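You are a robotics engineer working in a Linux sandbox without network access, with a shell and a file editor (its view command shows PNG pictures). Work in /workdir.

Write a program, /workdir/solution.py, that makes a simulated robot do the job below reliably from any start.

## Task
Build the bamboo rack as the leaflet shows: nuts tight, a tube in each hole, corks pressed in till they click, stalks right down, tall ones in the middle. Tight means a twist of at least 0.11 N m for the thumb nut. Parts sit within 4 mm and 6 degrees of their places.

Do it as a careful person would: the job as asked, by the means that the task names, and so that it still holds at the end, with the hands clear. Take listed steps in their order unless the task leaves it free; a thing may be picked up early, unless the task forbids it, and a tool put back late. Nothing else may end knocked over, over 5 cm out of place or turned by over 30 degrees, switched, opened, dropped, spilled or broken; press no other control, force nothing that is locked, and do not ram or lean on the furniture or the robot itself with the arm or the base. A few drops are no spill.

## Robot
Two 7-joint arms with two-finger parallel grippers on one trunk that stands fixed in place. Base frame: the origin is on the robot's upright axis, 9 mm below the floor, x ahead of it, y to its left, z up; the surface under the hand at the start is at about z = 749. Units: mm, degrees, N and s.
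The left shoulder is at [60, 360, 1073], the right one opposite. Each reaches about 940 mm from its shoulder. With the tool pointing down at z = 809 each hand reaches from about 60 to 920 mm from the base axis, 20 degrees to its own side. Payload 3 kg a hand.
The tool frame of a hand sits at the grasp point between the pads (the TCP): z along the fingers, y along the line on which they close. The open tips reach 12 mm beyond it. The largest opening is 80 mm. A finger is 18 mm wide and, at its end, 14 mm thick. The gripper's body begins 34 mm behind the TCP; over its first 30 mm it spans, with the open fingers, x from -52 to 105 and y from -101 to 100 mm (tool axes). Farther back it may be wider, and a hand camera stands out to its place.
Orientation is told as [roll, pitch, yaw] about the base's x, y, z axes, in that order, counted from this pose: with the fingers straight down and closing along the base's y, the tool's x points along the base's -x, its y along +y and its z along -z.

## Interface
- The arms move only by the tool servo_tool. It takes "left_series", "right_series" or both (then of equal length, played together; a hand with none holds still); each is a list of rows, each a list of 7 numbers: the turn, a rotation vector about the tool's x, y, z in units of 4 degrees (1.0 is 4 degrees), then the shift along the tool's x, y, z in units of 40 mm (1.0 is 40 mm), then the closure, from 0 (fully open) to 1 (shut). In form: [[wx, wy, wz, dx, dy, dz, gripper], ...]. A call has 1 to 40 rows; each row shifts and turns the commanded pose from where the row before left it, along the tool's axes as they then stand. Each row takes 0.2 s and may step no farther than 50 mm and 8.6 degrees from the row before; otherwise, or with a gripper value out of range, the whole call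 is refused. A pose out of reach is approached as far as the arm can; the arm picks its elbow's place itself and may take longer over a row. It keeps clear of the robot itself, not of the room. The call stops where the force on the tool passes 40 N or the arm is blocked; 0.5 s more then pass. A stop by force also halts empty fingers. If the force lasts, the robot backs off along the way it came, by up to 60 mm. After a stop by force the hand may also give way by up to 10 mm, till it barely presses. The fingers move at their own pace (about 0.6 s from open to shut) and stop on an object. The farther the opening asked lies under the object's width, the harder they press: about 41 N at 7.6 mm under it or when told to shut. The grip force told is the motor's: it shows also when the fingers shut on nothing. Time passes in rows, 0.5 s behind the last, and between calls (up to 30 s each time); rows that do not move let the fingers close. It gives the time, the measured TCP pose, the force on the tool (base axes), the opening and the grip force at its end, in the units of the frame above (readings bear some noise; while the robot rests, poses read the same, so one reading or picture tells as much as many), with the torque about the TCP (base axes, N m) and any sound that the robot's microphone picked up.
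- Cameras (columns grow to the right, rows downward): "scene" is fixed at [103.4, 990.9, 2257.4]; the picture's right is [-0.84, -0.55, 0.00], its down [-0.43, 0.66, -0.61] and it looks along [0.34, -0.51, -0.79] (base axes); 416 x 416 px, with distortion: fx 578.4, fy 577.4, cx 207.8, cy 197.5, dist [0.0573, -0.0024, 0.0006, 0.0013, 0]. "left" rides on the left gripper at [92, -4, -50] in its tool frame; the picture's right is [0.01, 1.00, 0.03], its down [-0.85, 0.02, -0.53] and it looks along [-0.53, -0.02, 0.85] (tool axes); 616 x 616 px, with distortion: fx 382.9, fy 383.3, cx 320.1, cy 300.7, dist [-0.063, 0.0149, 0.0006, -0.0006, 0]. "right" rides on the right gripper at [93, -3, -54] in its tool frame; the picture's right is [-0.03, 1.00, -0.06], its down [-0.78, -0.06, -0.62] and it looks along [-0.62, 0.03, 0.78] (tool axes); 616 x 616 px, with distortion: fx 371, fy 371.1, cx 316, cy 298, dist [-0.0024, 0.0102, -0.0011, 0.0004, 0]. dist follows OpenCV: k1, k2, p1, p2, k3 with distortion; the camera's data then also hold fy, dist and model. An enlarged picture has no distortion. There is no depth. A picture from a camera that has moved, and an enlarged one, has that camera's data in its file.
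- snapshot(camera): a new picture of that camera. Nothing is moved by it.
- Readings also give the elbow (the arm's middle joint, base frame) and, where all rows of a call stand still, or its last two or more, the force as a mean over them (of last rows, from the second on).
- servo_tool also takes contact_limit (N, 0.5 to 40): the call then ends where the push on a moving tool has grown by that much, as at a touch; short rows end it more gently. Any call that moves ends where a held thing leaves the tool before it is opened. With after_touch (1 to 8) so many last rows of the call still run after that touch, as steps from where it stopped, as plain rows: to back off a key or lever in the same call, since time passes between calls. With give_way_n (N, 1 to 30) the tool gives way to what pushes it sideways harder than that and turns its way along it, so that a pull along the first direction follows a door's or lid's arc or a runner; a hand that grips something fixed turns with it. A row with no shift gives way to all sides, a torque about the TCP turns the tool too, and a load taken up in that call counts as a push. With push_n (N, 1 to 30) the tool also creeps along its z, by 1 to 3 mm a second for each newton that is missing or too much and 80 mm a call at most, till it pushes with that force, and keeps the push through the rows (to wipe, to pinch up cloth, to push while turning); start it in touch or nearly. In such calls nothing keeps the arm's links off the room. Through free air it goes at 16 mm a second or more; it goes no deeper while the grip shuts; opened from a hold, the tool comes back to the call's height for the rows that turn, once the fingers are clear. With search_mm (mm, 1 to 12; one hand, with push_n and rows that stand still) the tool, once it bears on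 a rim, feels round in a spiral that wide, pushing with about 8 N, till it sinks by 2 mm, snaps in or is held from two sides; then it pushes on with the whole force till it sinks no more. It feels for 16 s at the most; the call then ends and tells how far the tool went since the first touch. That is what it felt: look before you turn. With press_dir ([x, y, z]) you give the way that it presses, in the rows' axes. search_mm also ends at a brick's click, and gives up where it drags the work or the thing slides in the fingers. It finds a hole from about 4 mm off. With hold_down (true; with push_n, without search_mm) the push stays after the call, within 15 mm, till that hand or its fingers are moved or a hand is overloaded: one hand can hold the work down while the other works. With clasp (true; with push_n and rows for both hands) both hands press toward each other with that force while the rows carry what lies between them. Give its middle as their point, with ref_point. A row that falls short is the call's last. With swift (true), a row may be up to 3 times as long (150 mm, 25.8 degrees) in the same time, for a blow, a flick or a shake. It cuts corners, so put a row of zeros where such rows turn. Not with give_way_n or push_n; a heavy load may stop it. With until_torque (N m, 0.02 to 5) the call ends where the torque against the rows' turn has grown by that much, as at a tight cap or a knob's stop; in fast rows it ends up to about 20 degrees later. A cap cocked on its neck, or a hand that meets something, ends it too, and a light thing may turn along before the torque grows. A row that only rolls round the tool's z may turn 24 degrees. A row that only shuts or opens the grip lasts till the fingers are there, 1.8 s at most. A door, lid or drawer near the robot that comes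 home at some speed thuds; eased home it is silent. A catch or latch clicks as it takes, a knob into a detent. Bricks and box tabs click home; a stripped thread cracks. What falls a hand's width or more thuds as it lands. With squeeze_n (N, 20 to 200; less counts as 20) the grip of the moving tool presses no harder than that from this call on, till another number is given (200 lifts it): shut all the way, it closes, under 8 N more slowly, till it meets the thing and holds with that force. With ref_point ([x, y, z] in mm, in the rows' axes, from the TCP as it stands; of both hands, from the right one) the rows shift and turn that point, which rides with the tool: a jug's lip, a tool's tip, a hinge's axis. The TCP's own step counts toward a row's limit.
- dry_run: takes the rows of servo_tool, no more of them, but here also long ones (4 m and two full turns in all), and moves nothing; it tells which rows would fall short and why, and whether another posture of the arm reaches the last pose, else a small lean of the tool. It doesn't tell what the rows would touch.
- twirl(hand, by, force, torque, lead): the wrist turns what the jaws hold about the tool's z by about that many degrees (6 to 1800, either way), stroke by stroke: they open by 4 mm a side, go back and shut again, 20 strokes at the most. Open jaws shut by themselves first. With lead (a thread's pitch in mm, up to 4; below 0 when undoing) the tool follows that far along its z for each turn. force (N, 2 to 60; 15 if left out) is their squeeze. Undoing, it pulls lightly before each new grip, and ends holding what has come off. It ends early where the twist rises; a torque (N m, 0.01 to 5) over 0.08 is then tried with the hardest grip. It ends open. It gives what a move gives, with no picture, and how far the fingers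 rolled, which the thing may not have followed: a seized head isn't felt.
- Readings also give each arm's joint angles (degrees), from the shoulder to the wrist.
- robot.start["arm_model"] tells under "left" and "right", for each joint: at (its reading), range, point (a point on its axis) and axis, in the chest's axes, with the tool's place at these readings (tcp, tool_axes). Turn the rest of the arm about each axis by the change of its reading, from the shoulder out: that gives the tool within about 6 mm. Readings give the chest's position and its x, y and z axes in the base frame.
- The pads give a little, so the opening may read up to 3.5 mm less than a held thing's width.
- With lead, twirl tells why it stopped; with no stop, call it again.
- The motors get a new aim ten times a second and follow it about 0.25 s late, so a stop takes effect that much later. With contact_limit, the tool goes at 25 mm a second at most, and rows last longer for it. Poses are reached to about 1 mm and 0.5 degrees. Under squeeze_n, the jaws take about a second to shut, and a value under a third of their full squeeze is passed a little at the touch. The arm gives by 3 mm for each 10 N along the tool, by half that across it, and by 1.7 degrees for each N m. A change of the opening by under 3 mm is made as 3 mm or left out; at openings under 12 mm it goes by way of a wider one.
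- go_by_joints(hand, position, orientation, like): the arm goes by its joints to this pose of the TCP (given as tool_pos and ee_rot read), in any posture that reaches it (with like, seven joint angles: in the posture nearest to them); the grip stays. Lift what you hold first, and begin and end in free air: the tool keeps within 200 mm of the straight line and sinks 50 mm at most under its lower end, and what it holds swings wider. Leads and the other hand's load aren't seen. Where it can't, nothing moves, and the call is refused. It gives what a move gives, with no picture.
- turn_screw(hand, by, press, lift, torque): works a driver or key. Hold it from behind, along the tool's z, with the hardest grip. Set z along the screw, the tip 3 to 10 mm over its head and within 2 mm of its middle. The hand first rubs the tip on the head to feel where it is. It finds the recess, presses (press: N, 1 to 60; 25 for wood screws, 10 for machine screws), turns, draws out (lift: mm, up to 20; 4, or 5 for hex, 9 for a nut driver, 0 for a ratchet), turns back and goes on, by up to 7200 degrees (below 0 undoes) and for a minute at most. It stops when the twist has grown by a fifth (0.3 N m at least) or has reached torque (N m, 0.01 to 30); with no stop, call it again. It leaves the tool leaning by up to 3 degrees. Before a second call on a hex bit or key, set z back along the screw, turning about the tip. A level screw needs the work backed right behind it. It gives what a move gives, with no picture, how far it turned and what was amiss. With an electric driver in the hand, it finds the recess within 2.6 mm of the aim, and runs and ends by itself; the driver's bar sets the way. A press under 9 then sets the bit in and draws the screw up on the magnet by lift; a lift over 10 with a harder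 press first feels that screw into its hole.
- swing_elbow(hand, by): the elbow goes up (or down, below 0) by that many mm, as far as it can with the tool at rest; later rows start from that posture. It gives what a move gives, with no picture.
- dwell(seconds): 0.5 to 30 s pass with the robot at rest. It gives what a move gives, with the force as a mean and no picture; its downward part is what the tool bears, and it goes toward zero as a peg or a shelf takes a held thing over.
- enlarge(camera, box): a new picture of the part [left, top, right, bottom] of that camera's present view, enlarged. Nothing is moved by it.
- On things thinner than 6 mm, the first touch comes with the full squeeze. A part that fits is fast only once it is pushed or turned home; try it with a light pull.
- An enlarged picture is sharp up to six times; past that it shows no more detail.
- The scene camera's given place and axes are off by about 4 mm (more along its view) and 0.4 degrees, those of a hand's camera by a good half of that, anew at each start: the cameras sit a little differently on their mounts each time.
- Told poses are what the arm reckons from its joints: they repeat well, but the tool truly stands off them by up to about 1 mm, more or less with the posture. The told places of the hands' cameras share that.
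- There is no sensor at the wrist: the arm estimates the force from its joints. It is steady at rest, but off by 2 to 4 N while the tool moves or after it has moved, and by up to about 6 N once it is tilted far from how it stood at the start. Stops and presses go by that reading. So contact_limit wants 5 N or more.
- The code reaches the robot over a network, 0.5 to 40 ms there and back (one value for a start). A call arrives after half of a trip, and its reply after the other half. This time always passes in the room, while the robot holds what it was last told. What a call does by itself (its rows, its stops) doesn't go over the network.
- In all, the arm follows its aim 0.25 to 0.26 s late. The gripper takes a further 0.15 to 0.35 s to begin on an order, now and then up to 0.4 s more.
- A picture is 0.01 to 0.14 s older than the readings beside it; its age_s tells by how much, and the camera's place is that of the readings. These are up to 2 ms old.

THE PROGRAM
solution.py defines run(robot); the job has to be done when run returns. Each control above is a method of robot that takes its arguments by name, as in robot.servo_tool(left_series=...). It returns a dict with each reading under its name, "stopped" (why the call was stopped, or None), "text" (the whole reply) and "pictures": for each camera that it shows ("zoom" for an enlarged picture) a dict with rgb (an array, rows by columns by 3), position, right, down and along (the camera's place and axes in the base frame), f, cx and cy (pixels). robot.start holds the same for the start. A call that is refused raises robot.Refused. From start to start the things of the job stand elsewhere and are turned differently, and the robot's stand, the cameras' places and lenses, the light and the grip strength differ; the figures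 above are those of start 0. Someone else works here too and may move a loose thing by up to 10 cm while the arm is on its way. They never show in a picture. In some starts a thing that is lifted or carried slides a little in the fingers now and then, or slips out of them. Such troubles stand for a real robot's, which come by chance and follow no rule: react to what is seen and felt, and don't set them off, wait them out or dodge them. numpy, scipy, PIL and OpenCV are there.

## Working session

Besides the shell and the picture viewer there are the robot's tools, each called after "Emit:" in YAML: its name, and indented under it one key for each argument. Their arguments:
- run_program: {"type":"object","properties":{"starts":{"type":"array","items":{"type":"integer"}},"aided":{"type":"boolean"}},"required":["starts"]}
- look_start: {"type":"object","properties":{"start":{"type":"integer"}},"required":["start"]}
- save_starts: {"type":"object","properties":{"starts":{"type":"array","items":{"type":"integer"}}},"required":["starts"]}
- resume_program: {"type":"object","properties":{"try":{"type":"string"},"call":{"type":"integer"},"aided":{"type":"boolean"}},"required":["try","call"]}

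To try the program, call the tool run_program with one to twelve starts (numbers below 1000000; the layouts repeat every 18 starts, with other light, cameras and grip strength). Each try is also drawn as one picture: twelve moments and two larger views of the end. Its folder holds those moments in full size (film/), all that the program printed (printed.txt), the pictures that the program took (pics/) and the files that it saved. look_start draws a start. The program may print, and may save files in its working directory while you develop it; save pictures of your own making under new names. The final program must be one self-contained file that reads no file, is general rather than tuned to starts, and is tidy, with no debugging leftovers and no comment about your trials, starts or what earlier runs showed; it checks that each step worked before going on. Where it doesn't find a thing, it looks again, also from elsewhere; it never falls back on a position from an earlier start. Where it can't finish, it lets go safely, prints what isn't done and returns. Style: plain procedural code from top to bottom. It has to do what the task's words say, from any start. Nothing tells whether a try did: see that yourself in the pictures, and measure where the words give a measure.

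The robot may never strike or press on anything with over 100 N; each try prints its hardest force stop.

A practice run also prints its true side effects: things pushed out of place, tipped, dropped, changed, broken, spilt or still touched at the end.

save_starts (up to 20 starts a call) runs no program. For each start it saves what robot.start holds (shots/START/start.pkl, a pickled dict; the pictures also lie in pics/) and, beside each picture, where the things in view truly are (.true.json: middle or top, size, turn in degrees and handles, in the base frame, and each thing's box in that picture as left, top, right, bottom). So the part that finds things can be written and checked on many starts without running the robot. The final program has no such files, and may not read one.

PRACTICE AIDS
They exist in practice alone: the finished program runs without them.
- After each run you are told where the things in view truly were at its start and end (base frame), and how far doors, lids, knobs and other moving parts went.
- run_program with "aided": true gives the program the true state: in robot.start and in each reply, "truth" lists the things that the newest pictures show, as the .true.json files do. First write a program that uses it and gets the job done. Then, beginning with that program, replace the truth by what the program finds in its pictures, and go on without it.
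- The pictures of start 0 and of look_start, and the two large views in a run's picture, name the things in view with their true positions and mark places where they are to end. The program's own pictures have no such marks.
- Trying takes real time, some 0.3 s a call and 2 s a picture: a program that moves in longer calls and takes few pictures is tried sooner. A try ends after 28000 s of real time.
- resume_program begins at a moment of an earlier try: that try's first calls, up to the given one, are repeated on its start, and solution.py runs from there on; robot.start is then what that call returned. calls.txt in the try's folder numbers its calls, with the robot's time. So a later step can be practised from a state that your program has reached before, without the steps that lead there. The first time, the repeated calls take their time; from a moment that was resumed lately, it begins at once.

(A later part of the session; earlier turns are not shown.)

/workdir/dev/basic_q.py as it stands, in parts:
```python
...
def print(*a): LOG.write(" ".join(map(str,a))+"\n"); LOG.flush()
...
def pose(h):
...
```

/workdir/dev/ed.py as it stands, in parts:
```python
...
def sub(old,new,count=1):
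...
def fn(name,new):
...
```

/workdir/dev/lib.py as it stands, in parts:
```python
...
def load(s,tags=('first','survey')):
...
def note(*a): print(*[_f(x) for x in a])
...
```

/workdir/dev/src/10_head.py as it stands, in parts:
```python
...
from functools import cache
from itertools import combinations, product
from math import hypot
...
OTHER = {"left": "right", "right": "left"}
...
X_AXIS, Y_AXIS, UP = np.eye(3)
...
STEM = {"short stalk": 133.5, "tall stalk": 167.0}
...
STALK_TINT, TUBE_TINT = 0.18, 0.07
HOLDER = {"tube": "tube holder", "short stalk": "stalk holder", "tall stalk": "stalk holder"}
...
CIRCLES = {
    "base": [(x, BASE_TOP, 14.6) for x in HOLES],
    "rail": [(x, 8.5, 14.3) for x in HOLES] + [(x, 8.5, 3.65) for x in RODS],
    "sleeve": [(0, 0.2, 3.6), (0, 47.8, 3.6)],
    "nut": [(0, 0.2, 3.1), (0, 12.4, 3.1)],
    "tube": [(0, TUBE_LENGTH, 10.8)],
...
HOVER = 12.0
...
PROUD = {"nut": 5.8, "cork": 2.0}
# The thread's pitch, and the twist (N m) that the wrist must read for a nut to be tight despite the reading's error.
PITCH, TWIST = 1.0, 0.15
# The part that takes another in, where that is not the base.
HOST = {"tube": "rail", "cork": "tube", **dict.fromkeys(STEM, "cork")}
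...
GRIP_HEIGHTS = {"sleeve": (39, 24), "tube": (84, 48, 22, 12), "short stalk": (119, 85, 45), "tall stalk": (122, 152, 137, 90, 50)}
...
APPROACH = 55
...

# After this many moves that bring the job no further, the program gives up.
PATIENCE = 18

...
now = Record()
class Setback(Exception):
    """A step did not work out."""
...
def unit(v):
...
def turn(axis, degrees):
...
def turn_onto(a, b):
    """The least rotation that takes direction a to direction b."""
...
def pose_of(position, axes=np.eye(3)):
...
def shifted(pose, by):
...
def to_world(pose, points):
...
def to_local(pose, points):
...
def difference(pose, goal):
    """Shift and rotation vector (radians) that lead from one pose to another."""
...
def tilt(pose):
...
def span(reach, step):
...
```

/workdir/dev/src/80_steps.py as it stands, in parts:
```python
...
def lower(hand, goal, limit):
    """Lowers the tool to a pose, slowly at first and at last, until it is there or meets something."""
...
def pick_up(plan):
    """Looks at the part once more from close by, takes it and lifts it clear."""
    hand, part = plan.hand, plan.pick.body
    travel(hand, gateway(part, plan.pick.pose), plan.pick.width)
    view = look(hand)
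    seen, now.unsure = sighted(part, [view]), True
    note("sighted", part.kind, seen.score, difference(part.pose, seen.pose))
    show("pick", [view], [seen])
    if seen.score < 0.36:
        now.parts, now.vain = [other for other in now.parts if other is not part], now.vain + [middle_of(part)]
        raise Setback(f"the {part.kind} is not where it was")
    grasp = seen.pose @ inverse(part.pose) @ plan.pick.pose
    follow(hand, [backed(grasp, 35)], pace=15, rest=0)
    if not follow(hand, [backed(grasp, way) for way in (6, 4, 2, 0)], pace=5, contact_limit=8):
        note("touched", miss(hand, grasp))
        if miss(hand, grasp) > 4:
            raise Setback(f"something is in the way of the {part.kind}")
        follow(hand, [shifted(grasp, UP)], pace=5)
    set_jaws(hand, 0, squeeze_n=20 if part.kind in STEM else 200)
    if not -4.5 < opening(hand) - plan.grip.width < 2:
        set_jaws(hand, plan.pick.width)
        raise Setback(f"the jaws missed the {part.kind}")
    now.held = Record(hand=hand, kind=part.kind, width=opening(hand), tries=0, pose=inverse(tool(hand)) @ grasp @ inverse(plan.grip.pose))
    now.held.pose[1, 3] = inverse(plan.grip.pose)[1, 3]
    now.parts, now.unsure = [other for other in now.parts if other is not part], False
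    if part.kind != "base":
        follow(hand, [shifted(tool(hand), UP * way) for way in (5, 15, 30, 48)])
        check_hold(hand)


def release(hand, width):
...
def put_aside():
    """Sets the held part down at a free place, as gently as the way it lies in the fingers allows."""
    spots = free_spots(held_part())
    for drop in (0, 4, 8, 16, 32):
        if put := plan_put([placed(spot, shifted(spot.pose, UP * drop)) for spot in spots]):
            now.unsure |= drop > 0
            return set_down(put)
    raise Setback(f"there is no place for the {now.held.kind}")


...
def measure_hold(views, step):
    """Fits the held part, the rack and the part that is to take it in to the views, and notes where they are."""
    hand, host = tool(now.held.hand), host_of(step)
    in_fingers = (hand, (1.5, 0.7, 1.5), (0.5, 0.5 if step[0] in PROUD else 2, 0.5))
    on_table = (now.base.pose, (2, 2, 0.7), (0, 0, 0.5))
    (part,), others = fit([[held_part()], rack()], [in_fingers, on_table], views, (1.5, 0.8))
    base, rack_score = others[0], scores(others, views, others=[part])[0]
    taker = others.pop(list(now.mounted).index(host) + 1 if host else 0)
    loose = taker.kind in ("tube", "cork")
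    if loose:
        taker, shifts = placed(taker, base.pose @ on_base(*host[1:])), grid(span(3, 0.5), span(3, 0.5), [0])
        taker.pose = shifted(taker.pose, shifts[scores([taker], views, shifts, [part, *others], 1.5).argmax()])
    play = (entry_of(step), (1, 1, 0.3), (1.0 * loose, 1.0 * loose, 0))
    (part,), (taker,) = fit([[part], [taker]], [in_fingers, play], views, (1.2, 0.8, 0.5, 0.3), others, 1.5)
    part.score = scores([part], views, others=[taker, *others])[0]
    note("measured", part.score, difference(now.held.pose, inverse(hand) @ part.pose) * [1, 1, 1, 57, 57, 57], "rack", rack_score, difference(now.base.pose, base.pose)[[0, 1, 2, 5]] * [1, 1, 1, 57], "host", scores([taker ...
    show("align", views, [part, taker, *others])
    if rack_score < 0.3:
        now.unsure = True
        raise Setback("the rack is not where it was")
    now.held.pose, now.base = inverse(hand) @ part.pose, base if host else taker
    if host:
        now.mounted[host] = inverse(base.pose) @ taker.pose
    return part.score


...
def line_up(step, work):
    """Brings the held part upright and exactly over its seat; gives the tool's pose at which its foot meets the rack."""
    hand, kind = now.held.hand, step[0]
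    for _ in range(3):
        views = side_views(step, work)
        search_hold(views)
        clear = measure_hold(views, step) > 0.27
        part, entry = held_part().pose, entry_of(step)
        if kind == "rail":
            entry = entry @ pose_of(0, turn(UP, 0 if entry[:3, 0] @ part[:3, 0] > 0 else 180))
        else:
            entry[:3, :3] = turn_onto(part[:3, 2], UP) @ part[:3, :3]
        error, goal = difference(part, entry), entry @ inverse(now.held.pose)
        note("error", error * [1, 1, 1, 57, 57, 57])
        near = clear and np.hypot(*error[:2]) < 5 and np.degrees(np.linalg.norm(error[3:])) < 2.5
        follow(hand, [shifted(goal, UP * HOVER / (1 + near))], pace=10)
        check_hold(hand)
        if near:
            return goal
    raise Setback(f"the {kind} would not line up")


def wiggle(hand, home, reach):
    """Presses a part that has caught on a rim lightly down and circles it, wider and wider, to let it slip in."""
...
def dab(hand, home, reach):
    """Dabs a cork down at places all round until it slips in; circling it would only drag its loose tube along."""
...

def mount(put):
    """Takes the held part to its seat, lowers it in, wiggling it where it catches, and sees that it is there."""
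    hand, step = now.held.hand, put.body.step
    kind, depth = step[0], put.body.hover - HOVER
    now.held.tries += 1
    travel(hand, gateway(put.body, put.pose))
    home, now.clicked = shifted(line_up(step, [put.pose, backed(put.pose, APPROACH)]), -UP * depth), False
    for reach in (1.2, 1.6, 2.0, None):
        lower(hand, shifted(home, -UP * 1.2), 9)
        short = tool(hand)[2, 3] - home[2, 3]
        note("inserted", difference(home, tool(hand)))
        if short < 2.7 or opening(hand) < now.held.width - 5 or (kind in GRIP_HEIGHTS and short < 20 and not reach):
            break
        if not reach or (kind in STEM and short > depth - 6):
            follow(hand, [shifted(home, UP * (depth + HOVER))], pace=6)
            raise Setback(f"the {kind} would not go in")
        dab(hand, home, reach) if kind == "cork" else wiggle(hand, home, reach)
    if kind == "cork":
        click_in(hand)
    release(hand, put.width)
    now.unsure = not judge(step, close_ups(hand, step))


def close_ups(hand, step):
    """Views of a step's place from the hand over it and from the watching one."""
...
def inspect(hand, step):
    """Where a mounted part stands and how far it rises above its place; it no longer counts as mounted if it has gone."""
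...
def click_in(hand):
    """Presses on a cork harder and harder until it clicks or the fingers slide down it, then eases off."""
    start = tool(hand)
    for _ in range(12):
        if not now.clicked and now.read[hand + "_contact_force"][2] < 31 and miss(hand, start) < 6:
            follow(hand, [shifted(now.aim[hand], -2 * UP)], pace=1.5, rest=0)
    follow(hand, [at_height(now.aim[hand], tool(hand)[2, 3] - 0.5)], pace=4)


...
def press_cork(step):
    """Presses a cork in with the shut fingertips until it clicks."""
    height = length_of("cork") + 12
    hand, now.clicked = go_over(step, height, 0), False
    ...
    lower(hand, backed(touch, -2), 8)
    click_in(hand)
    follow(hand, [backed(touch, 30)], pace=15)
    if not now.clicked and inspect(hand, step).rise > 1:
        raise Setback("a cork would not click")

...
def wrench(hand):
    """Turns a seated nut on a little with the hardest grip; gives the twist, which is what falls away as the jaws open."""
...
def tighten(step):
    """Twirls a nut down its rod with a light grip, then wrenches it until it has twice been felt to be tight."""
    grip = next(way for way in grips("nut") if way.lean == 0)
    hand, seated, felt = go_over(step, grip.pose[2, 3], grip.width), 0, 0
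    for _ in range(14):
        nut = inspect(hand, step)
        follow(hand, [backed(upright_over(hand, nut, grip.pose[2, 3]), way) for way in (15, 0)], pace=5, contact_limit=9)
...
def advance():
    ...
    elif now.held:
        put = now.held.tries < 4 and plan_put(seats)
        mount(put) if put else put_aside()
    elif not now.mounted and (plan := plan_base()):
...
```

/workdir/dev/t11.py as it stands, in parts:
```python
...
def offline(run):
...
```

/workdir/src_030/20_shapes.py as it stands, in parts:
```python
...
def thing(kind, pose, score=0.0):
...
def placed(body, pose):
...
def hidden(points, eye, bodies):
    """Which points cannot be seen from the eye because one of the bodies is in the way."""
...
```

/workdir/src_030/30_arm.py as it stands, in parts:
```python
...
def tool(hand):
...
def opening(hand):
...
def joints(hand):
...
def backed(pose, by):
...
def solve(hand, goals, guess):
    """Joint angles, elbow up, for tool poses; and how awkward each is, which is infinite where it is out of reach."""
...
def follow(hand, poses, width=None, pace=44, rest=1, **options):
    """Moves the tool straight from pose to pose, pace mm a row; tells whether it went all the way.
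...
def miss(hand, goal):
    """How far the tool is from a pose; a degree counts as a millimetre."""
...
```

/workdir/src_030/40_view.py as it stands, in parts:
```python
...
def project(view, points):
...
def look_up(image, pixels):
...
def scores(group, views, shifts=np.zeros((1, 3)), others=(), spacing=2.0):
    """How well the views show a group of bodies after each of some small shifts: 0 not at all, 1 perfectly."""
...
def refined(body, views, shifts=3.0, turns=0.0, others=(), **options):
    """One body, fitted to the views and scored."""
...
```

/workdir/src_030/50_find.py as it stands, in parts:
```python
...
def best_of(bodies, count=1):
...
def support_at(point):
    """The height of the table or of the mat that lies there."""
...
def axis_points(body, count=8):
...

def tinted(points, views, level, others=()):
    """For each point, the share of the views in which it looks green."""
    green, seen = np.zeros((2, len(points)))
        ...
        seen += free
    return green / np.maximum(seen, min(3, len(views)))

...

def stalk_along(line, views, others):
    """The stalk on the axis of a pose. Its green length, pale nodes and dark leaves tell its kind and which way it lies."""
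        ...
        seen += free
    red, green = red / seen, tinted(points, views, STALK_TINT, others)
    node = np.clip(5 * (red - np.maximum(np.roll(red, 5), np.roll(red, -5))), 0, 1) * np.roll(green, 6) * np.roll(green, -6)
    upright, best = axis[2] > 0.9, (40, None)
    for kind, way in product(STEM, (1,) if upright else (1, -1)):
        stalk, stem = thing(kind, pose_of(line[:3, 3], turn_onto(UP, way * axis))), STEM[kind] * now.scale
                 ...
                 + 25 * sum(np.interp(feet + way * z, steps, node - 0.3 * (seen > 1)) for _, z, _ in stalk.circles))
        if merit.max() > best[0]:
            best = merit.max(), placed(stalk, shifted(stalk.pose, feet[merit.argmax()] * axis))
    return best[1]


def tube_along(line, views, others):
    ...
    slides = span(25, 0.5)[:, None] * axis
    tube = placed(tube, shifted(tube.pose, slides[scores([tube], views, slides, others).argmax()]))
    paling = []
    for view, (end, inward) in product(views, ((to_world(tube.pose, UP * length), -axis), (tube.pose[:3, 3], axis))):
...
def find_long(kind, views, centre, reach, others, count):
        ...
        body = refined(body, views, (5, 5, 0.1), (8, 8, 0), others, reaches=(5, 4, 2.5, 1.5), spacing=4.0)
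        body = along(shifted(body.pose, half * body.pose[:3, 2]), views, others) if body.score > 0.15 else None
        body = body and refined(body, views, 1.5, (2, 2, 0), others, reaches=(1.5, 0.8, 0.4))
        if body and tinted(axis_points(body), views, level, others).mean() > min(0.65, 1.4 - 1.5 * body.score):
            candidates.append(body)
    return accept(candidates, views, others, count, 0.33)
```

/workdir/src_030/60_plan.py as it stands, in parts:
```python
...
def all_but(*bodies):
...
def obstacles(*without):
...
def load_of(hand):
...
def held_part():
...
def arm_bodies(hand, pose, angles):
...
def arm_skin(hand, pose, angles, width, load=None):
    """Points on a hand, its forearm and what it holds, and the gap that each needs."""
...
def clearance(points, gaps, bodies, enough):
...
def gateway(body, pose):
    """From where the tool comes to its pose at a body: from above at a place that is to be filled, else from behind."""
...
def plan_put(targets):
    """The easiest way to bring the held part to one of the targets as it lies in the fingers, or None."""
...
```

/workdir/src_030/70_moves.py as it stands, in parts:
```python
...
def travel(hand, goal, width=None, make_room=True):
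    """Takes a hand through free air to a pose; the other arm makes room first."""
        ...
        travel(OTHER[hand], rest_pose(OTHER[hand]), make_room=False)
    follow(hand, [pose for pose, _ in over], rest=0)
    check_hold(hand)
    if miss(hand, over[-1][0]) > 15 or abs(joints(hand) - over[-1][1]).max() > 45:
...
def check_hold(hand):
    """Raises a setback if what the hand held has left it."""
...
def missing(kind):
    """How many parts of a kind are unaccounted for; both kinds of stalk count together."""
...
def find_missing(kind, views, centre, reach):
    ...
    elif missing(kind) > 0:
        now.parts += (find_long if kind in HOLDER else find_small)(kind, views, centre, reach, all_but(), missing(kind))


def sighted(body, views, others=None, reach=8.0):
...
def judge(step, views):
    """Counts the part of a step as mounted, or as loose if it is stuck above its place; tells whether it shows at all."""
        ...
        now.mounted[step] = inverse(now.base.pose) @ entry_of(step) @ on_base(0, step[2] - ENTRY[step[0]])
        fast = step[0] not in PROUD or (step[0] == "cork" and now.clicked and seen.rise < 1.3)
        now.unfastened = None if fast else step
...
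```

```bash
cd /workdir
python3 - <<'E'
import glob,re
for f in sorted(glob.glob('/workdir/runs/0[23]*/log.txt')):
    L=open(f).read().split('\n'); out=[]
    for i,l in enumerate(L):
        m=re.search(r' plan (\w+)',l)
        if m: kind=m[1]; first=True
        if 'squeeze_n' in l and ' 5 [] ' in L[i+1] and kind=='tube':
            w=[re.search(r' w([\d.]+)',x)[1] for x in L[i:i+2]]; out.append('>'.join(w))
        if ' measured ' in l and 'kind' in dir() and first:
            first=False; v=[float(x) for x in re.findall(r'-?\d+\.?\d*',l.split('measured')[1])]
            if max(map(abs,v[1:4]))>2 or max(map(abs,v[4:7]))>3: out.append('(%s slid %s)'%(kind,v[:7]))
    if out: print(f[14:25],*out)
E
```

```text
020_start19 27.2>27.2 27.6>27.6 27.2>27.2 26.9>26.9
021_start21 25.7>25.7 25.7>25.7 25.7>25.7 25.7>25.7 (tall slid [0.76, -1.73, 2.02, -2.08, -0.23, -0.78, -0.35])
021_start24 27.4>27.4 27.7>27.7 27.4>27.4 27.4>27.4Traceback (most recent call last):
  File "<stdin>", line 11, in <module>
ValueError: max() iterable argument is empty
```

```bash
cd /workdir; python3 - <<'E'
import glob,re
for f in sorted(glob.glob('/workdir/runs/0[23]*/log.txt')):
    L=open(f).read().split('\n'); out=[]; first=False
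    for i,l in enumerate(L):
        m=re.search(r' plan (\w+)',l)
        if m: kind=m[1]; first=True
        if 'squeeze_n' in l and ' 5 [] ' in L[i+1] and kind=='tube':
            w=[float(re.search(r' w([\d.]+)',x)[1]) for x in L[i:i+2]]; out.append('%.1f'%(w[1]-w[0]))
        if re.search(r'#\d+ measured ',l) and first:
            first=False; v=[float(x) for x in re.findall(r'-?\d+\.?\d*',l.split('measured')[1])]
            if max(map(abs,v[1:4]))>2.3 or max(map(abs,v[4:7]))>3: out.append('(%s slid %s)'%(kind,v[:7]))
    if out: print(f[14:25],*out)
E
```

```text
020_start19 0.0 0.0 0.0 0.0
021_start21 0.0 0.0 0.0 0.0
021_start24 0.0 0.0 0.0 0.0
022_start24 0.0 0.0 0.0 0.0
022_start29 0.0 0.0 0.0 0.0
024_start52 0.0 0.0 0.0 0.0 0.0
026_start38 0.0 0.0 0.0 0.0 0.0 0.0
026_start41 0.0 0.0 0.0 0.0 0.0
029_start43 0.0 0.0 -27.4 0.0 0.0
030_start58 0.0 0.0 0.0 0.0 0.0
030_start67 0.0 0.0 0.0 0.0 0.0
030_start68 0.0 0.0 0.0 0.0 0.0
030_start69 0.0 0.0 0.0 0.0
032_start72 0.0 0.0 -1.4 -27.5 0.0
032_start75 0.0 0.0 0.0 0.0
032_start78 0.0 0.0 0.0 0.0
```

```bash
cd /workdir; python3 - <<'E'
import glob,re
n=0
for f in sorted(glob.glob('/workdir/runs/0[23]*/log.txt')):
    L=open(f).read().split('\n'); out=[]; w0=None
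    for i,l in enumerate(L):
        m=re.search(r' plan (\w+).* lean (\S+)',l)
        if m: kind=m[1]+m[2]; w0=None; armed=True
        w=re.search(r'\. servo (\w) .* w([\d.]+)',l)
        if 'squeeze_n' in l and 'armed' in dir() and armed: w0=float(w[2]); h=w[1]; armed=False; k=0; continue
        if re.search(r' (inserted|slid|SETBACK|=====|error) ',l): w0=None
        if w and w0 and w[1]==h:
            k+=1; n+=k==1; d=float(w[2])-w0
            if .25<abs(d)<5: out.append('%s@%d:%.1f%s'%(kind,k,d,re.search('#\d+',l)[0])); w0=float(w[2])
            if abs(d)>=5: w0=None
    if out: print(f[14:25],*out)
print(n)
E
```

```text
021_start21 cork0@2:-1.5#221
021_start24 nut0@2:-0.4#131
022_start24 tube30@2:-0.4#281 tall-110@2:-0.4#491 tall90@2:0.4#505
024_start52 nut0@2:-1.1#136
029_start43 nut0@2:-0.4#134
030_start69 cork-15@4:-0.3#450
032_start72 tube0@1:-1.4#350
032_start75 tube0@2:-0.3#286 cork15@3:-1.5#628
032_start78 nut0@2:-0.9#136
310<stdin>:13: SyntaxWarning: invalid escape sequence '\d'
```

```bash
cd /workdir/dev; grep -h "heard: snap" ../runs/0[23]*/log.txt | sed 's/.* F\[\([^]]*\)\].*/\1/' | awk '{printf "%s ", $3}'; echo; cat ed.py; cat > _e.py <<'E'
from ed import *
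sub('''# The thread's pitch, and the twist (N m) that the wrist must read for a nut to be tight despite the reading's error.
PITCH, TWIST = 1.0, 0.15
''','''# The thread's pitch, and the twist (N m) that must be felt: the 0.11 that is asked and a margin for the reading's error.
PITCH, TWIST = 1.0, 0.15
# The way of a cork into its tube, as (tilt, shift toward the low side, shift across, depth of the low side).
DIP = ((14, -2.6, 0, -1), (14, -2.6, 0, 3.5), (14, 0, 0, 4), (14, 0.4, 1.5, 4.5), (14, 0.4, 1.5, 4.5), (14, 0.7, -1.5, 5),
       (14, 0.7, -1.5, 5), (14, 1, 1.5, 5.4), (14, 1, 1.5, 5.4), (12, 1.4, -1, 5.7), (5, 1.8, 0, 5.8), (0, 0.3, 0, 5.8))
''')
sub('''# After this many moves that bring the job no further, the program gives up.
PATIENCE = 18''','''# So many tries are made with one grip; after so many moves that bring the job no further, the program gives up.
TRIES, PATIENCE = 4, 18''')
sub('now.held.tries < 4 and plan_put(seats)\n        mount(put) if put else put_aside()','now.held.tries < TRIES and plan_put(seats)\n        mount(put) if put else put_aside()')
sub('''            now.unsure |= drop > 0
''','''            now.unsure = True
''')
fn('dab','''def dip_in(hand, goal):
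    """Dips one side of a cork into its tube, draws it to the wall in a zigzag and rights it, so that it finds the middle."""
    around, paths = obstacles() + arm_bodies(OTHER[hand], tool(OTHER[hand]), joints(OTHER[hand])), []
    for azimuth in range(0, 360, 30):
        low_side, across, _ = turn(UP, azimuth).T
        edge = (goal @ now.held.pose)[:3, 3] + held_part().solids[1][3] * low_side
        path = [pose_of(edge + out * low_side + aside * across - depth * UP, turn(across, lean)) @ shifted(goal, -edge)
                for lean, out, aside, depth in DIP]
        (angles,), (awkward,) = solve(hand, path[0][None], joints(hand))
        room = clearance(*arm_skin(hand, shifted(path[0], UP * 5), angles, opening(hand)), around, 8)
        if room > 0 and awkward < np.inf:
            paths.append((awkward - room + 5 * path[0][2, 2] + 3 * now.chance.random() * (now.held.tries > 1), path))
    if paths:
        path = min(paths, key=lambda option: option[0])[1]
        all(follow(hand, leg, pace=10, contact_limit=14) for leg in (path[:1], path[1:2], path[2:3], path[3:]))
    else:
        lower(hand, shifted(goal, -UP * DIP[-1][3]), 9)


def slide_in(hand, home, depth):
    """Lowers a part into its seat and wiggles it where it catches, except for a stalk that has missed its cork."""
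    for reach in (1.2, 1.6, 2.0, None):
        lower(hand, shifted(home, -UP * 1.2), 9)
        short = tool(hand)[2, 3] - home[2, 3]
        if short < 2.7 or not reach or opening(hand) < now.held.width - 5 or (now.held.kind in STEM and short > depth - 6):
            return
        note("inserted", difference(home, tool(hand)))
        wiggle(hand, home, reach)
''')
fn('mount','''def mount(put):
    """Takes the held part to its seat, puts it in and sees that it is there."""
    hand, step = now.held.hand, put.body.step
    kind, depth = step[0], put.body.hover - HOVER
    now.held.tries += 1
    travel(hand, gateway(put.body, put.pose))
    goal, now.clicked = line_up(step, [put.pose, backed(put.pose, APPROACH)]), False
    if kind == "cork":
        dip_in(hand, goal)
    else:
        slide_in(hand, shifted(goal, -UP * depth), depth)
    short = tool(hand)[2, 3] - goal[2, 3] + depth
    note("inserted", difference(shifted(goal, -UP * depth), tool(hand)))
    if short > (20 if kind in GRIP_HEIGHTS else 2.7) and opening(hand) > now.held.width - 5:
        follow(hand, [shifted(tool(hand), UP * 5), shifted(goal, UP * max(HOVER, short - depth + 5))], pace=6)
        now.held.tries += TRIES * (short > depth + 3)
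        raise Setback(f"the {kind} would not go in")
    if kind == "cork":
        click_in(hand)
    release(hand, put.width)
    now.unsure = not judge(step, close_ups(hand, step))
''')
sub('''        follow(hand, [shifted(tool(hand), UP * way) for way in (5, 15, 30, 48)])
        check_hold(hand)
''','''        lift(hand, plan.pick.width)


def lift(hand, width):
    """Lifts a part that has just been taken; puts it back if the jaws tell that it has slid."""
    start = tool(hand)
    follow(hand, [shifted(start, UP * way) for way in (5, 15, 30, 48)])
    check_hold(hand)
    if opening(hand) < now.held.width - 0.8:
        kind, now.unsure = now.held.kind, True
        lower(hand, start, 6)
        release(hand, width)
        raise Setback(f"the {kind} slid in the fingers")
''')
sub('''    for _ in range(12):
        if not now.clicked and now.read[hand + "_contact_force"][2] < 31 and miss(hand, start) < 6:''','''    for _ in range(14):
        if not now.clicked and now.read[hand + "_contact_force"][2] < 31 and miss(hand, start) < 7:''')
sub('''(step[0] == "cork" and now.clicked and seen.rise < 1.3)''','''(step[0] == "cork" and now.clicked)''')
sub('''inspect(hand, step).rise > 1:''','''inspect(hand, step).rise > 1.4:''')
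sub('''            for _ in range(3):
                felt += felt < 2 and wrench(hand) > TWIST
            seated -= 1
''','''            for _ in range(3):
                twist = wrench(hand) if felt < 2 else 0
                felt += (twist > TWIST) + (twist > 1.6 * TWIST)
            seated = seated - 1 if twist > TWIST / 5 else 0
''')
sub('until it has twice been felt to be tight."""','until it is felt to be tight twice, or very clearly."""')
sub('''    follow(hand, [pose for pose, _ in over], rest=0)
''','''    follow(hand, [pose for pose, _ in over], pace=20 if load_of(hand) else 44, rest=0)
''')
E
python3 _e.py; sed -n '/^def fit/,$p' src/40_view.py
```

```text
2.9 25.7 25.7 27.3 25.8 28.2 24.2 15 25 20.7 20.1 20.7 26.2 33.1 0.6 2.6 -1.8 22.6 30.9 26.5 24.9 17.1 17.3 15.8 21.4 14.9 20.1 19.2 16 15.7 19.4 16.2 18.5 20.9 24.1 19 15.1 16.4 21 15.8 19.1 18.1 18 20.5 21.8 17.3 15 21.7 19.4 15 14.8 23.5 19.8 23.3 22.3 9.5 18.9 21.9 18.3 15.9 
import glob
def sub(old,new,count=1):
    hits=[f for f in sorted(glob.glob('/workdir/dev/src/*.py')) if old in open(f).read()]
    n=sum(open(f).read().count(old) for f in hits)
    assert n==count,(n,old)
    for f in hits:
        s=open(f).read(); open(f,'w').write(s.replace(old,new))
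def fn(name,new):
    import re
    for f in sorted(glob.glob('/workdir/dev/src/*.py')):
        s=open(f).read(); m=re.search(r'^def %s\(.*?(?=^\n\n|\Z)'%name,s,re.S|re.M)
        if m:
            end=m.end()+(2 if not new.strip() else 0)
            open(f,'w').write(s[:m.start()]+(new.strip('\n')+'\n' if new.strip() else '')+s[end:]); return
    raise KeyError(name)
def fit(groups, slacks, views, reaches=(2.5, 1.5, 0.8, 0.5, 0.3), others=(), spacing=2.0, resize=False):
    """Moves rigid groups of bodies until their outlines lie on the edges in the views.

    A slack is (pose, shifts, turns): how far a group may be off along and about the axes of that pose.
    Each view may itself be slightly off, which cancels between groups that it shows together.
    With resize, the size of the kit is fitted too. Returns the moved groups.
    """
    spreads = [np.r_[np.broadcast_to(shifts, 3), np.radians(np.broadcast_to(turns, 3))] for _, shifts, turns in slacks]
    spreads = np.concatenate(spreads + [np.full(3 * len(views), 0.4), [0.03 * resize]])
    state, scale, moved = np.zeros(len(spreads)), now.scale, groups
    for reach in reaches:
        rows, ways, weights, widths = [np.zeros((0, len(state)))], [[]], [[]], [[]]
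        for (v, view), (g, group) in product(enumerate(views), enumerate(moved)):
            own = slice(6 * len(groups) + 3 * v, 6 * len(groups) + 3 * v + 3)
            view = placed(view, shifted(view.pose, (state * spreads)[own]))
            rest = [body for other in moved if other is not group for body in other]
            points, tangents = shown_edges(view, group, spacing, [*rest, *others])
            if len(points) < 3:
                continue
            direction, way, clear, pixel = nearest_edges(view, points, tangents, reach)
            frame = slacks[g][0]
            row = np.zeros((len(points), len(state)))
            row[:, 6 * g:6 * g + 3] = direction @ frame[:3, :3]
            row[:, 6 * g + 3:6 * g + 6] = np.cross(points - frame[:3, 3], direction) @ frame[:3, :3]
            row[:, own] = -direction
            row[:, -1] = ((points - group[0].pose[:3, 3]) * direction).sum(1)
            rows.append(row * spreads)
            ways.append(way + rows[-1] @ state)
            weights.append(clear * min(1, 60 / len(points)) / (0.2 ** 2 + (0.5 * pixel) ** 2))
            widths.append(np.maximum(0.7 * reach, 0.7 * pixel))
        rows, ways, weights, widths = np.vstack(rows), np.concatenate(ways), np.concatenate(weights), np.concatenate(widths)
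        for _ in range(4):
            weighted = rows.T * (weights / (1 + ((ways - rows @ state) / widths) ** 2) ** 2)
            state = np.linalg.solve(weighted @ rows + np.eye(len(state)), weighted @ ways)
        now.scale = scale * (1 + state[-1] * spreads[-1])
        steps = [(state * spreads)[6 * g:6 * g + 6].reshape(2, 3) @ frame[:3, :3].T for g, (frame, _, _) in enumerate(slacks)]
        changes = [advanced(pose_of(frame[:3, 3]), step.ravel()) @ pose_of(-frame[:3, 3]) for (frame, _, _), step in zip(slacks, steps)]
        moved = [[thing(body.kind, change @ body.pose) for body in group] for group, change in zip(groups, changes)]
    return moved


def refined(body, views, shifts=3.0, turns=0.0, others=(), **options):
    """One body, fitted to the views and scored."""
    body = fit([[body]], [(pose_of(middle_of(body), body.pose[:3, :3]), shifts, turns)], views, others=others, **options)[0][0]
    body.score = scores([body], views, others=others)[0]
    return body
```

```bash
cd /workdir/dev; cat > _e.py <<'E'
from ed import *
sub('def stalk_along(line, views, others):','def stalk_along(line, views, others, kinds=tuple(STEM)):')
sub('tinted(points, views, STALK_TINT, others)\n    node','tinted(points, views, 0.7 * STALK_TINT, others)\n    node')
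sub('''    upright, best = axis[2] > 0.9, (40, None)
    for kind, way in product(STEM, (1,) if upright else (1, -1)):''','''    upright, found = axis[2] > 0.9, []
    for kind, way in product(kinds, (1,) if upright else (1, -1)):''')
sub('''        if merit.max() > best[0]:
            best = merit.max(), placed(stalk, shifted(stalk.pose, feet[merit.argmax()] * axis))
    return best[1]
''','''        found.append(thing(kind, shifted(stalk.pose, feet[merit.argmax()] * axis), merit.max() / 200))
    return best_of(found)[0]


def sort_stalks(views):
    """There are two stalks of each kind: of three that seem alike, the one that passes best for the other kind is of that."""
    for kinds in permutations(STEM):
        alike = [part for part in now.parts if part.kind == kinds[0]]
        if alike and len(alike) + sum(step[0] == kinds[0] for step in now.mounted) > 2:
            readings = [(part, *(stalk_along(part.pose @ pose_of(UP * 75), views, all_but(part), [kind]) for kind in kinds))
                        for part in alike]
            part, _, stalk = min(readings, key=lambda reading: reading[1].score - reading[2].score)
            now.parts = [other for other in now.parts if other is not part]
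            now.parts.append(refined(stalk, views, 1.5, (2, 2, 0), all_but(), reaches=(1.5, 0.8, 0.4)))
''')
sub('from itertools import combinations, product','from itertools import combinations, permutations, product')
sub('''    tube = placed(tube, shifted(tube.pose, slides[scores([tube], views, slides, others).argmax()]))
''','''    match = scores([tube], views, slides, others)
    tube = thing("tube", shifted(tube.pose, slides[match.argmax()]), match.max())
''')
sub('''        body = along(shifted(body.pose, half * body.pose[:3, 2]), views, others) if body.score > 0.15 else None
        body = body and refined(body, views, 1.5, (2, 2, 0), others, reaches=(1.5, 0.8, 0.4))
        if body and tinted(axis_points(body), views, level, others).mean() > min(0.65, 1.4 - 1.5 * body.score):
            candidates.append(body)
''','''        if body.score > 0.15 and (body := along(body.pose @ pose_of(UP * half), views, others)).score > 0.18:
            body = refined(body, views, 1.5, (2, 2, 0), others, reaches=(1.5, 0.8, 0.4))
            if tinted(axis_points(body), views, level, others).mean() > min(0.65, 1.4 - 1.5 * body.score):
                candidates.append(body)
''')
sub('''        now.parts += (find_long if kind in HOLDER else find_small)(kind, views, centre, reach, all_but(), missing(kind))
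''','''        now.parts += (find_long if kind in HOLDER else find_small)(kind, views, centre, reach, all_but(), missing(kind))
    sort_stalks(views)
''')
E
python3 _e.py; cat > t13.py <<'E'
import t11
from lib import *
import lib
for run in sys.argv[1:]:
    try: V=t11.offline(run)
    except Exception as e: print(run,'ERR',repr(e)); continue
    out=[]
    for b in now.parts:
        if b.kind in STEM:
            s=[200*stalk_along(b.pose@pose_of(UP*75),V,all_but(b),[k]).score for k in STEM]
            out.append('%s t%d %d/%d g%.2f'%(b.kind[0],tilt(b.pose),*s,tinted(axis_points(b),V,STALK_TINT,all_but(b)).mean()))
    print(run,len(now.parts),'; '.join(out),'| min',' '.join('%s%.2f'%(k[0],min([b.score for b in now.parts if b.kind==k],default=0)) for k in ('tube','cork','sleeve','nut')),flush=True)
E
ls -d ../runs/0{20,21,22,24,26,29,30,32}_* | xargs -n1 basename | tr '\n' ' '; echo; ls -d ../runs/0{20,21,22,24,26,29,30,32}_* | xargs -n1 basename | xargs -P2 -n3 python3 t13.py
```

```text
020_start19 021_start21 021_start24 022_start24 022_start29 024_start38 024_start41 024_start52 026_start38 026_start41 026_start43 029_start43 030_start58 030_start67 030_start68 030_start69 032_start72 032_start75 032_start78 
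020_start19 ERR FileNotFoundError(2, 'No such file or directory')
021_start21 17 s t0 150/104 g0.98; s t0 144/107 g0.99; t t84 138/157 g1.00; t t0 126/178 g0.97 | min t0.61 c0.84 s0.78 n0.70
022_start24 17 s t0 140/97 g0.93; t t0 128/183 g0.94; s t88 150/127 g0.99; t t87 150/160 g0.98 | min t0.57 c0.78 s0.82 n0.75
021_start24 17 s t0 146/105 g0.94; t t0 127/181 g0.94; s t89 151/130 g0.99; t t87 148/162 g0.98 | min t0.57 c0.77 s0.82 n0.75
022_start29 17 t t0 125/180 g0.98; s t0 123/75 g0.86; t t89 111/137 g0.99; s t84 155/134 g1.00 | min t0.49 c0.82 s0.74 n0.72
024_start41 17 t t0 90/146 g0.83; t t0 91/120 g0.73; s t0 146/101 g0.93; s t88 137/116 g0.96 | min t0.55 c0.76 s0.71 n0.71
024_start38 17 s t0 153/117 g0.95; s t0 144/112 g0.96; t t84 132/157 g0.98; t t89 154/183 g0.98 | min t0.53 c0.84 s0.77 n0.69
024_start52 17 s t0 147/108 g0.94; t t0 87/144 g0.79; s t88 155/131 g0.96; t t87 141/146 g0.92 | min t0.59 c0.77 s0.75 n0.76
026_start41 17 t t0 93/149 g0.83; t t0 91/118 g0.73; s t0 150/106 g0.92; s t88 132/111 g0.96 | min t0.54 c0.75 s0.72 n0.71
026_start38 17 s t0 155/117 g0.96; t t84 131/149 g1.00; s t0 143/110 g0.97; t t89 154/181 g0.98 | min t0.53 c0.83 s0.77 n0.69
030_start58 17 s t86 133/110 g0.93; t t86 153/178 g0.96; t t88 120/141 g0.98; s t89 145/150 g0.98 | min t0.54 c0.81 s0.81 n0.77
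030_start67 17 s t89 150/135 g0.97; s t89 137/113 g0.99; t t85 148/174 g0.98; t t87 148/170 g0.98 | min t0.53 c0.75 s0.83 n0.73
026_start43 17 s t0 139/104 g0.94; t t0 120/170 g0.95; s t0 119/79 g0.92; t t87 147/159 g0.95 | min t0.64 c0.78 s0.82 n0.49
030_start68 17 s t0 120/79 g0.87; s t0 150/113 g0.97; t t89 139/158 g0.97; t t87 140/157 g0.99 | min t0.59 c0.82 s0.82 n0.77
030_start69 17 t t0 121/167 g0.99; s t0 120/77 g0.87; s t88 157/132 g0.99; t t88 117/138 g0.98 | min t0.66 c0.77 s0.83 n0.82
032_start72 17 s t0 155/116 g0.96; t t89 151/166 g0.97; t t89 155/184 g0.97; s t83 150/125 g0.99 | min t0.61 c0.83 s0.84 n0.76
032_start75 17 s t0 147/101 g0.93; s t0 148/106 g0.98; t t84 116/123 g0.88; t t0 116/162 g0.94 | min t0.56 c0.87 s0.75 n0.76
029_start43 17 s t0 143/106 g0.94; t t0 119/160 g0.97; s t0 131/90 g0.92; t t87 157/170 g0.96 | min t0.63 c0.77 s0.82 n0.49
032_start78 17 s t0 143/103 g0.94; t t0 124/179 g0.94; s t89 153/130 g0.98; t t87 149/174 g0.99 | min t0.58 c0.78 s0.82 n0.71
```

```bash
cd /workdir/dev; cat > _e.py <<'E'
from ed import *
fn('stalk_along','''def stalk_along(line, views, others, kinds=tuple(STEM)):
    """The stalk on the axis of a pose. Its green length, pale nodes and dark leaves tell its kind and which way it lies."""
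    axis, steps = line[:3, 2], span(260, 1.0)
    points = line[:3, 3] + steps[:, None] * axis
    red, seen = np.zeros(len(steps)), 1e-6
    for view in views:
        facing = points + 5.5 * unit(np.cross(axis, np.cross(view.pose[:3, 3] - points, axis)))
        free = look_up(view.free, project(view, facing)) * ~hidden(facing, view.pose[:3, 3], others)
        profile = np.log(look_up(view.rgb[..., 0], project(view, facing)) + 12.0)
        red += free * np.clip(profile - np.median(profile[abs(steps) < 50]), -0.4, 0.4)
        seen += free
    red, green = red / seen, tinted(points, views, 0.7 * STALK_TINT, others, 1)
    node = np.clip(5 * (red - np.maximum(np.roll(red, 5), np.roll(red, -5))), 0, 1) * np.roll(green, 6) * np.roll(green, -6)
    node, trust, found = node - 0.3 * (seen > 1), np.sqrt(np.minimum(seen / 3, 1)), []
    for kind, way in product(kinds, (1,) if axis[2] > 0.9 else (1, -1)):
        stem = STEM[kind] * now.scale
        feet = span(70, 0.5) - way * stem / 1.6
        if axis[2] > 0.9:
            feet = span(4, 0.5) + (support_at(line[:3, 3]) - line[2, 3]) / axis[2]
        along = way * (steps - feet[:, None])
        merit = (((along > 0) & (along < stem + 32)) @ ((green - 0.5) * trust - 0.08)
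                 - 4 * ((along > stem + 2) & (along < stem + 17)) @ (red * green * trust)
                 + 25 * sum(np.interp(feet + way * z * now.scale, steps, node * trust) for _, z, _ in CIRCLES[kind]))
        pose = pose_of(line[:3, 3] + feet[merit.argmax()] * axis, turn_onto(UP, way * axis))
        found.append(thing(kind, pose, merit.max() / 200))
    return best_of(found)[0]
''')
sub('''def tinted(points, views, level, others=()):
    """For each point, the share of the views in which it looks green."""''','''def tinted(points, views, level, others=(), quorum=3):
    """For each point, the share of the views in which it looks green; less if fewer views than the quorum show it."""''')
sub('np.maximum(seen, min(3, len(views)))','np.maximum(seen, quorum)')
E
python3 _e.py; ls -d ../runs/0{21,22,24,29,30,32}_* | xargs -n1 basename | grep -v 022_start24 | xargs -P2 -n2 python3 t13.py
```

```text
021_start21 17 s t0 153/108 g0.98; s t0 147/111 g0.99; t t84 142/161 g1.00; t t0 129/183 g0.97 | min t0.61 c0.84 s0.78 n0.70
022_start29 17 t t0 128/186 g0.98; s t0 126/79 g0.86; t t89 115/141 g0.99; s t84 158/138 g1.00 | min t0.49 c0.82 s0.74 n0.72
021_start24 17 s t0 149/109 g0.94; t t0 130/185 g0.94; s t89 155/134 g0.99; t t87 152/166 g0.98 | min t0.57 c0.77 s0.82 n0.75
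024_start38 17 s t0 157/121 g0.95; s t0 147/116 g0.96; t t84 135/161 g0.98; t t89 158/187 g0.98 | min t0.53 c0.84 s0.77 n0.69
024_start41 17 t t0 94/150 g0.83; t t0 97/145 g0.73; s t0 149/105 g0.93; s t88 141/120 g0.96 | min t0.55 c0.76 s0.71 n0.71
024_start52 17 s t0 151/112 g0.94; t t0 90/148 g0.79; s t88 158/135 g0.96; t t87 144/150 g0.92 | min t0.59 c0.77 s0.75 n0.76
030_start67 17 s t89 153/139 g0.97; s t89 141/117 g0.99; t t85 152/178 g0.98; t t87 152/174 g0.98 | min t0.53 c0.75 s0.83 n0.73
029_start43 17 s t0 147/110 g0.94; t t0 123/164 g0.97; s t0 134/95 g0.92; t t87 160/174 g0.96 | min t0.63 c0.77 s0.82 n0.49
030_start68 17 s t0 123/83 g0.87; s t0 154/117 g0.97; t t89 142/162 g0.97; t t87 143/162 g0.99 | min t0.59 c0.82 s0.82 n0.77
030_start58 17 s t86 136/114 g0.93; t t86 157/182 g0.96; t t88 123/145 g0.98; s t89 148/145 g0.98 | min t0.54 c0.81 s0.81 n0.77
030_start69 17 t t0 124/171 g0.99; s t0 124/81 g0.87; s t88 160/136 g0.99; t t88 120/142 g0.98 | min t0.66 c0.77 s0.83 n0.82
032_start75 17 s t0 150/104 g0.93; s t0 151/110 g0.98; t t84 119/127 g0.88; t t0 120/166 g0.94 | min t0.56 c0.87 s0.75 n0.76
032_start72 17 s t0 158/120 g0.96; t t89 154/170 g0.97; t t89 158/188 g0.97; s t83 153/129 g0.99 | min t0.61 c0.83 s0.84 n0.76
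032_start78 17 s t0 146/107 g0.94; t t0 127/183 g0.94; s t89 157/134 g0.98; t t87 153/179 g0.99 | min t0.58 c0.78 s0.82 n0.71
```

```bash
cd /workdir/dev; for r in 030_start58 024_start52; do python3 t11.py $r >/dev/null & done; wait;  python3 t11.py 032_start75 >/dev/null; cat > t12.py <<'E'
from lib import *
for run in sys.argv[1:]:
  V,st=pickle.load(open(f'/tmp/{run}.pkl','rb')); vars(now).update(st)
  for b in now.parts:
    if b.kind in STEM and tilt(b.pose)>20:
        others=[o for o in all_but() if o.kind not in STEM]
        R=[stalk_along(b.pose@pose_of(UP*75),V,others,[k]) for k in STEM]
        if abs(R[0].score-R[1].score)>0.07: continue
        print(run,b.kind,[(int(200*r.score),int(to_local(b.pose,r.pose[:3,3])[2]),int(round(r.pose[:3,2]@b.pose[:3,2]))) for r in R])
        P=to_world(b.pose,UP*np.arange(-50,250,5.)[:,None]); print(''.join('%2d'%min(9,10*g) for g in tinted(P,V,.7*STALK_TINT,others,1)))
        print(''.join('%2d'%n for n in sum(look_up(v.free,project(v,P))*~hidden(P,v.pose[:3,3],others) for v in V)))
E
python3 t12.py 030_start58 024_start52 032_start75
```

```text
030_start58 short stalk [(148, 1, 1), (140, -31, 1)]
 0 0 0 0 0 1 1 3 9 9 9 9 9 9 9 9 9 9 9 9 9 9 9 9 9 9 9 9 9 9 9 9 9 9 9 9 9 9 9 9 9 9 9 4 0 0 0 0 0 0 0 0 0 0 0 0 0 0 0 0
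11111111111111111111111111111111111111101010101010 910101010101010101010101010 910101010101010111111111111111111111111 9
024_start52 tall stalk [(144, 32, 1), (150, 0, 1)]
 0 0 0 0 0 0 0 0 0 0 9 9 9 9 9 9 9 9 9 9 9 9 9 9 9 9 9 9 6 9 9 9 9 9 9 6 9 9 9 9 9 9 9 9 9 9 9 9 9 9 7 4 3 3 2 3 3 1 1 1
 4 4 4 4 4 4 4 5 5 5 4 4 4 4 4 4 4 5 5 5 5 5 5 5 5 5 5 5 5 5 5 5 5 4 4 4 4 4 5 5 5 6 6 6 6 6 6 6 6 6 6 6 6 6 6 6 6 7 7 7
032_start75 tall stalk [(119, 30, 1), (127, -1, 1)]
 0 0 0 0 0 0 0 0 0 3 9 9 9 9 9 9 9 9 9 9 9 9 9 9 9 9 9 9 9 9 9 9 9 9 9 9 9 9 9 9 9 9 9 9 9 9 9 9 9 7 6 0 0 0 0 0 0 0 0 0
 6 6 6 6 6 6 6 6 6 6 6 5 5 4 4 4 4 5 5 5 5 5 5 5 5 5 5 5 5 5 5 5 5 5 5 5 5 5 5 5 5 5 5 5 6 6 6 6 6 6 6 6 6 7 7 7 7 7 7 7
```

```bash
cd /workdir/dev; cat > _e.py <<'E'
from ed import *
sub('((green - 0.5) * trust - 0.08)','((2 * green - 1) * trust - 0.1)')
sub('merit.max() / 200','merit.max() / 300')
E
python3 _e.py; sed -i 's/200\*/300*/' t13.py; ls -d ../runs/0{22,24,30,32}_* | xargs -n1 basename | grep -v 022_start24 | xargs -P2 -n2 python3 t13.py | cut -d'|' -f1; python3 build.py resume=032_start75:499 keep=1
```

```text
022_start29 17 t t0 209/283 g0.98; s t0 186/127 g0.86; t t89 196/239 g0.99; s t84 239/209 g1.00 
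024_start41 17 t t0 152/223 g0.83; t t0 155/215 g0.73; s t0 222/164 g0.93; s t88 215/182 g0.96 
024_start52 17 s t0 228/179 g0.94; t t0 148/222 g0.79; s t88 237/199 g0.96; t t87 221/242 g0.92 
024_start38 17 s t0 235/187 g0.95; s t0 222/185 g0.96; t t84 218/261 g0.99; t t89 238/284 g0.98 
030_start58 17 s t86 213/177 g0.93; t t86 233/274 g0.96; t t88 200/237 g0.98; s t89 225/219 g0.98 
030_start68 17 s t0 182/134 g0.87; s t0 232/186 g0.97; t t89 220/256 g0.97; t t87 221/254 g0.99 
030_start69 17 t t0 201/263 g0.99; s t0 184/131 g0.87; s t88 239/200 g0.99; t t88 199/237 g0.98 
030_start67 17 s t89 231/222 g0.97; s t89 219/181 g0.99; t t85 229/272 g0.98; t t87 229/267 g0.98 
032_start72 17 s t0 237/193 g0.96; t t89 234/266 g0.97; t t89 238/284 g0.97; s t83 233/202 g0.99 
032_start78 17 s t0 223/174 g0.94; t t0 206/279 g0.94; s t89 237/201 g0.98; t t87 233/275 g0.99 
032_start75 17 s t0 223/165 g0.93; s t0 224/179 g0.98; t t84 194/218 g0.88; t t0 193/253 g0.94 
2070 lines
```

Emit:
resume_program:
  try: "032_start75"
  call: 499

```text
start 75: the program ran to its end; ended at 1501 s after 198 calls; force stops 0; side effects: none; picture: runs/037_start75/film.png
truly, at the start (base frame, mm): rack base middle [650.0, 34.0, 791.0], turned 57.0 degrees; brass sleeve middle [864.0, 223.0, 771.0], turned -62.0 degrees; brass sleeve middle [816.0, 333.0, 779.0], turned -172.0 degrees; tube rail middle [685.0, 382.0, 769.0], turned 91.0 degrees; glass tube middle [754.0, 498.0, 802.0], turned 140.0 degrees; glass tube middle [831.0, 425.0, 795.0], turned 128.0 degrees; glass tube middle [818.0, 369.0, 802.0], turned -151.0 degrees; glass tube middle [779.0, 233.0, 795.0], turned -76.0 degrees; short bamboo stalk middle [783.0, -115.0, 840.0], turned -135.0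 degrees; tall bamboo stalk middle [818.0, -241.0, 856.0], turned -165.0 degrees; tall bamboo stalk middle [819.0, -361.0, 763.0], turned -104.0 degrees; short bamboo stalk middle [780.0, -200.0, 840.0], turned -1.0 degrees; thumb nut middle [584.0, -123.0, 754.0], turned -97.0 degrees; thumb nut middle [610.0, -237.0, 762.0], turned 56.0 degrees; cork middle [663.0, -140.0, 765.0], turned 168.0 degrees; cork middle [711.0, -176.0, 765.0], turned -152.0 degrees
truly, at the end (base frame, mm): rack base middle [637.0, 22.0, 791.0], turned 84.0 degrees; brass sleeve middle [648.0, 130.0, 792.0], turned -125.0 degrees; brass sleeve middle [625.0, -86.0, 792.0], turned -78.0 degrees; tube rail middle [637.0, 22.0, 819.0], turned 84.0 degrees; glass tube middle [645.0, 95.0, 806.0], turned 69.0 degrees; glass tube middle [630.0, -50.0, 806.0], turned 61.0 degrees; glass tube middle [634.0, -3.0, 806.0], turned 152.0 degrees; glass tube middle [639.0, 45.0, 806.0], turned -116.0 degrees; short bamboo stalk middle [645.0, 94.0, 849.0], turned 176.0 degrees; tall bamboo stalk middle [639.0, 45.0, 864.0], turned -125.0 degrees; tall bamboo stalk middle [633.0, -3.0, 864.0], turned 102.0 degrees; short bamboo stalk middle [630.0, -49.0, 849.0], turned 39.0 degrees; thumb nut middle [625.0, -87.0, 829.0], turned -35.0 degrees; thumb nut middle [649.0, 130.0, 829.0], turned 77.0 degrees; cork middle [630.0, -50.0, 854.0], turned -152.0 degrees; cork middle [639.0, 45.0, 854.0], turned -163.0 degrees
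Trying again: no tall stalk can be taken
The rack is built.
```

```bash
cd /workdir; python3 dev/sm.py 037
```

```text
== 037_start75 
#499 cork R l-15 h23 s0.89 m0.52/0.59/0.55 i2.2 <snap #524> p0.80/0.7 
#529 cork R l15 h23 s0.88 ~ m0.55/0.60/0.48 i1.4 <snap #559> p0.73/0.7 
#564 short stalk L l75 h116 s0.77(-1,2) m0.74/0.52/0.72 i1.6 p0.54/-1.7 
#588 tall stalk R l60 h148 s0.65 m0.65/0.57/0.75 i0.5 p0.68/-0.8 
#610 short stalk R l75 h116 s0.66 m0.75/0.58/0.82 i1.2 p0.64/0.8 [SETBACK no tall stalk can be taken #630] [rack 0.83 <[637.3 #670] [stock 1] 
#670 tall stalk R l90 h118 s0.75 m0.75/0.64/0.79 i0.4 p0.58/-1.6 
END real 387 sim 1501
```

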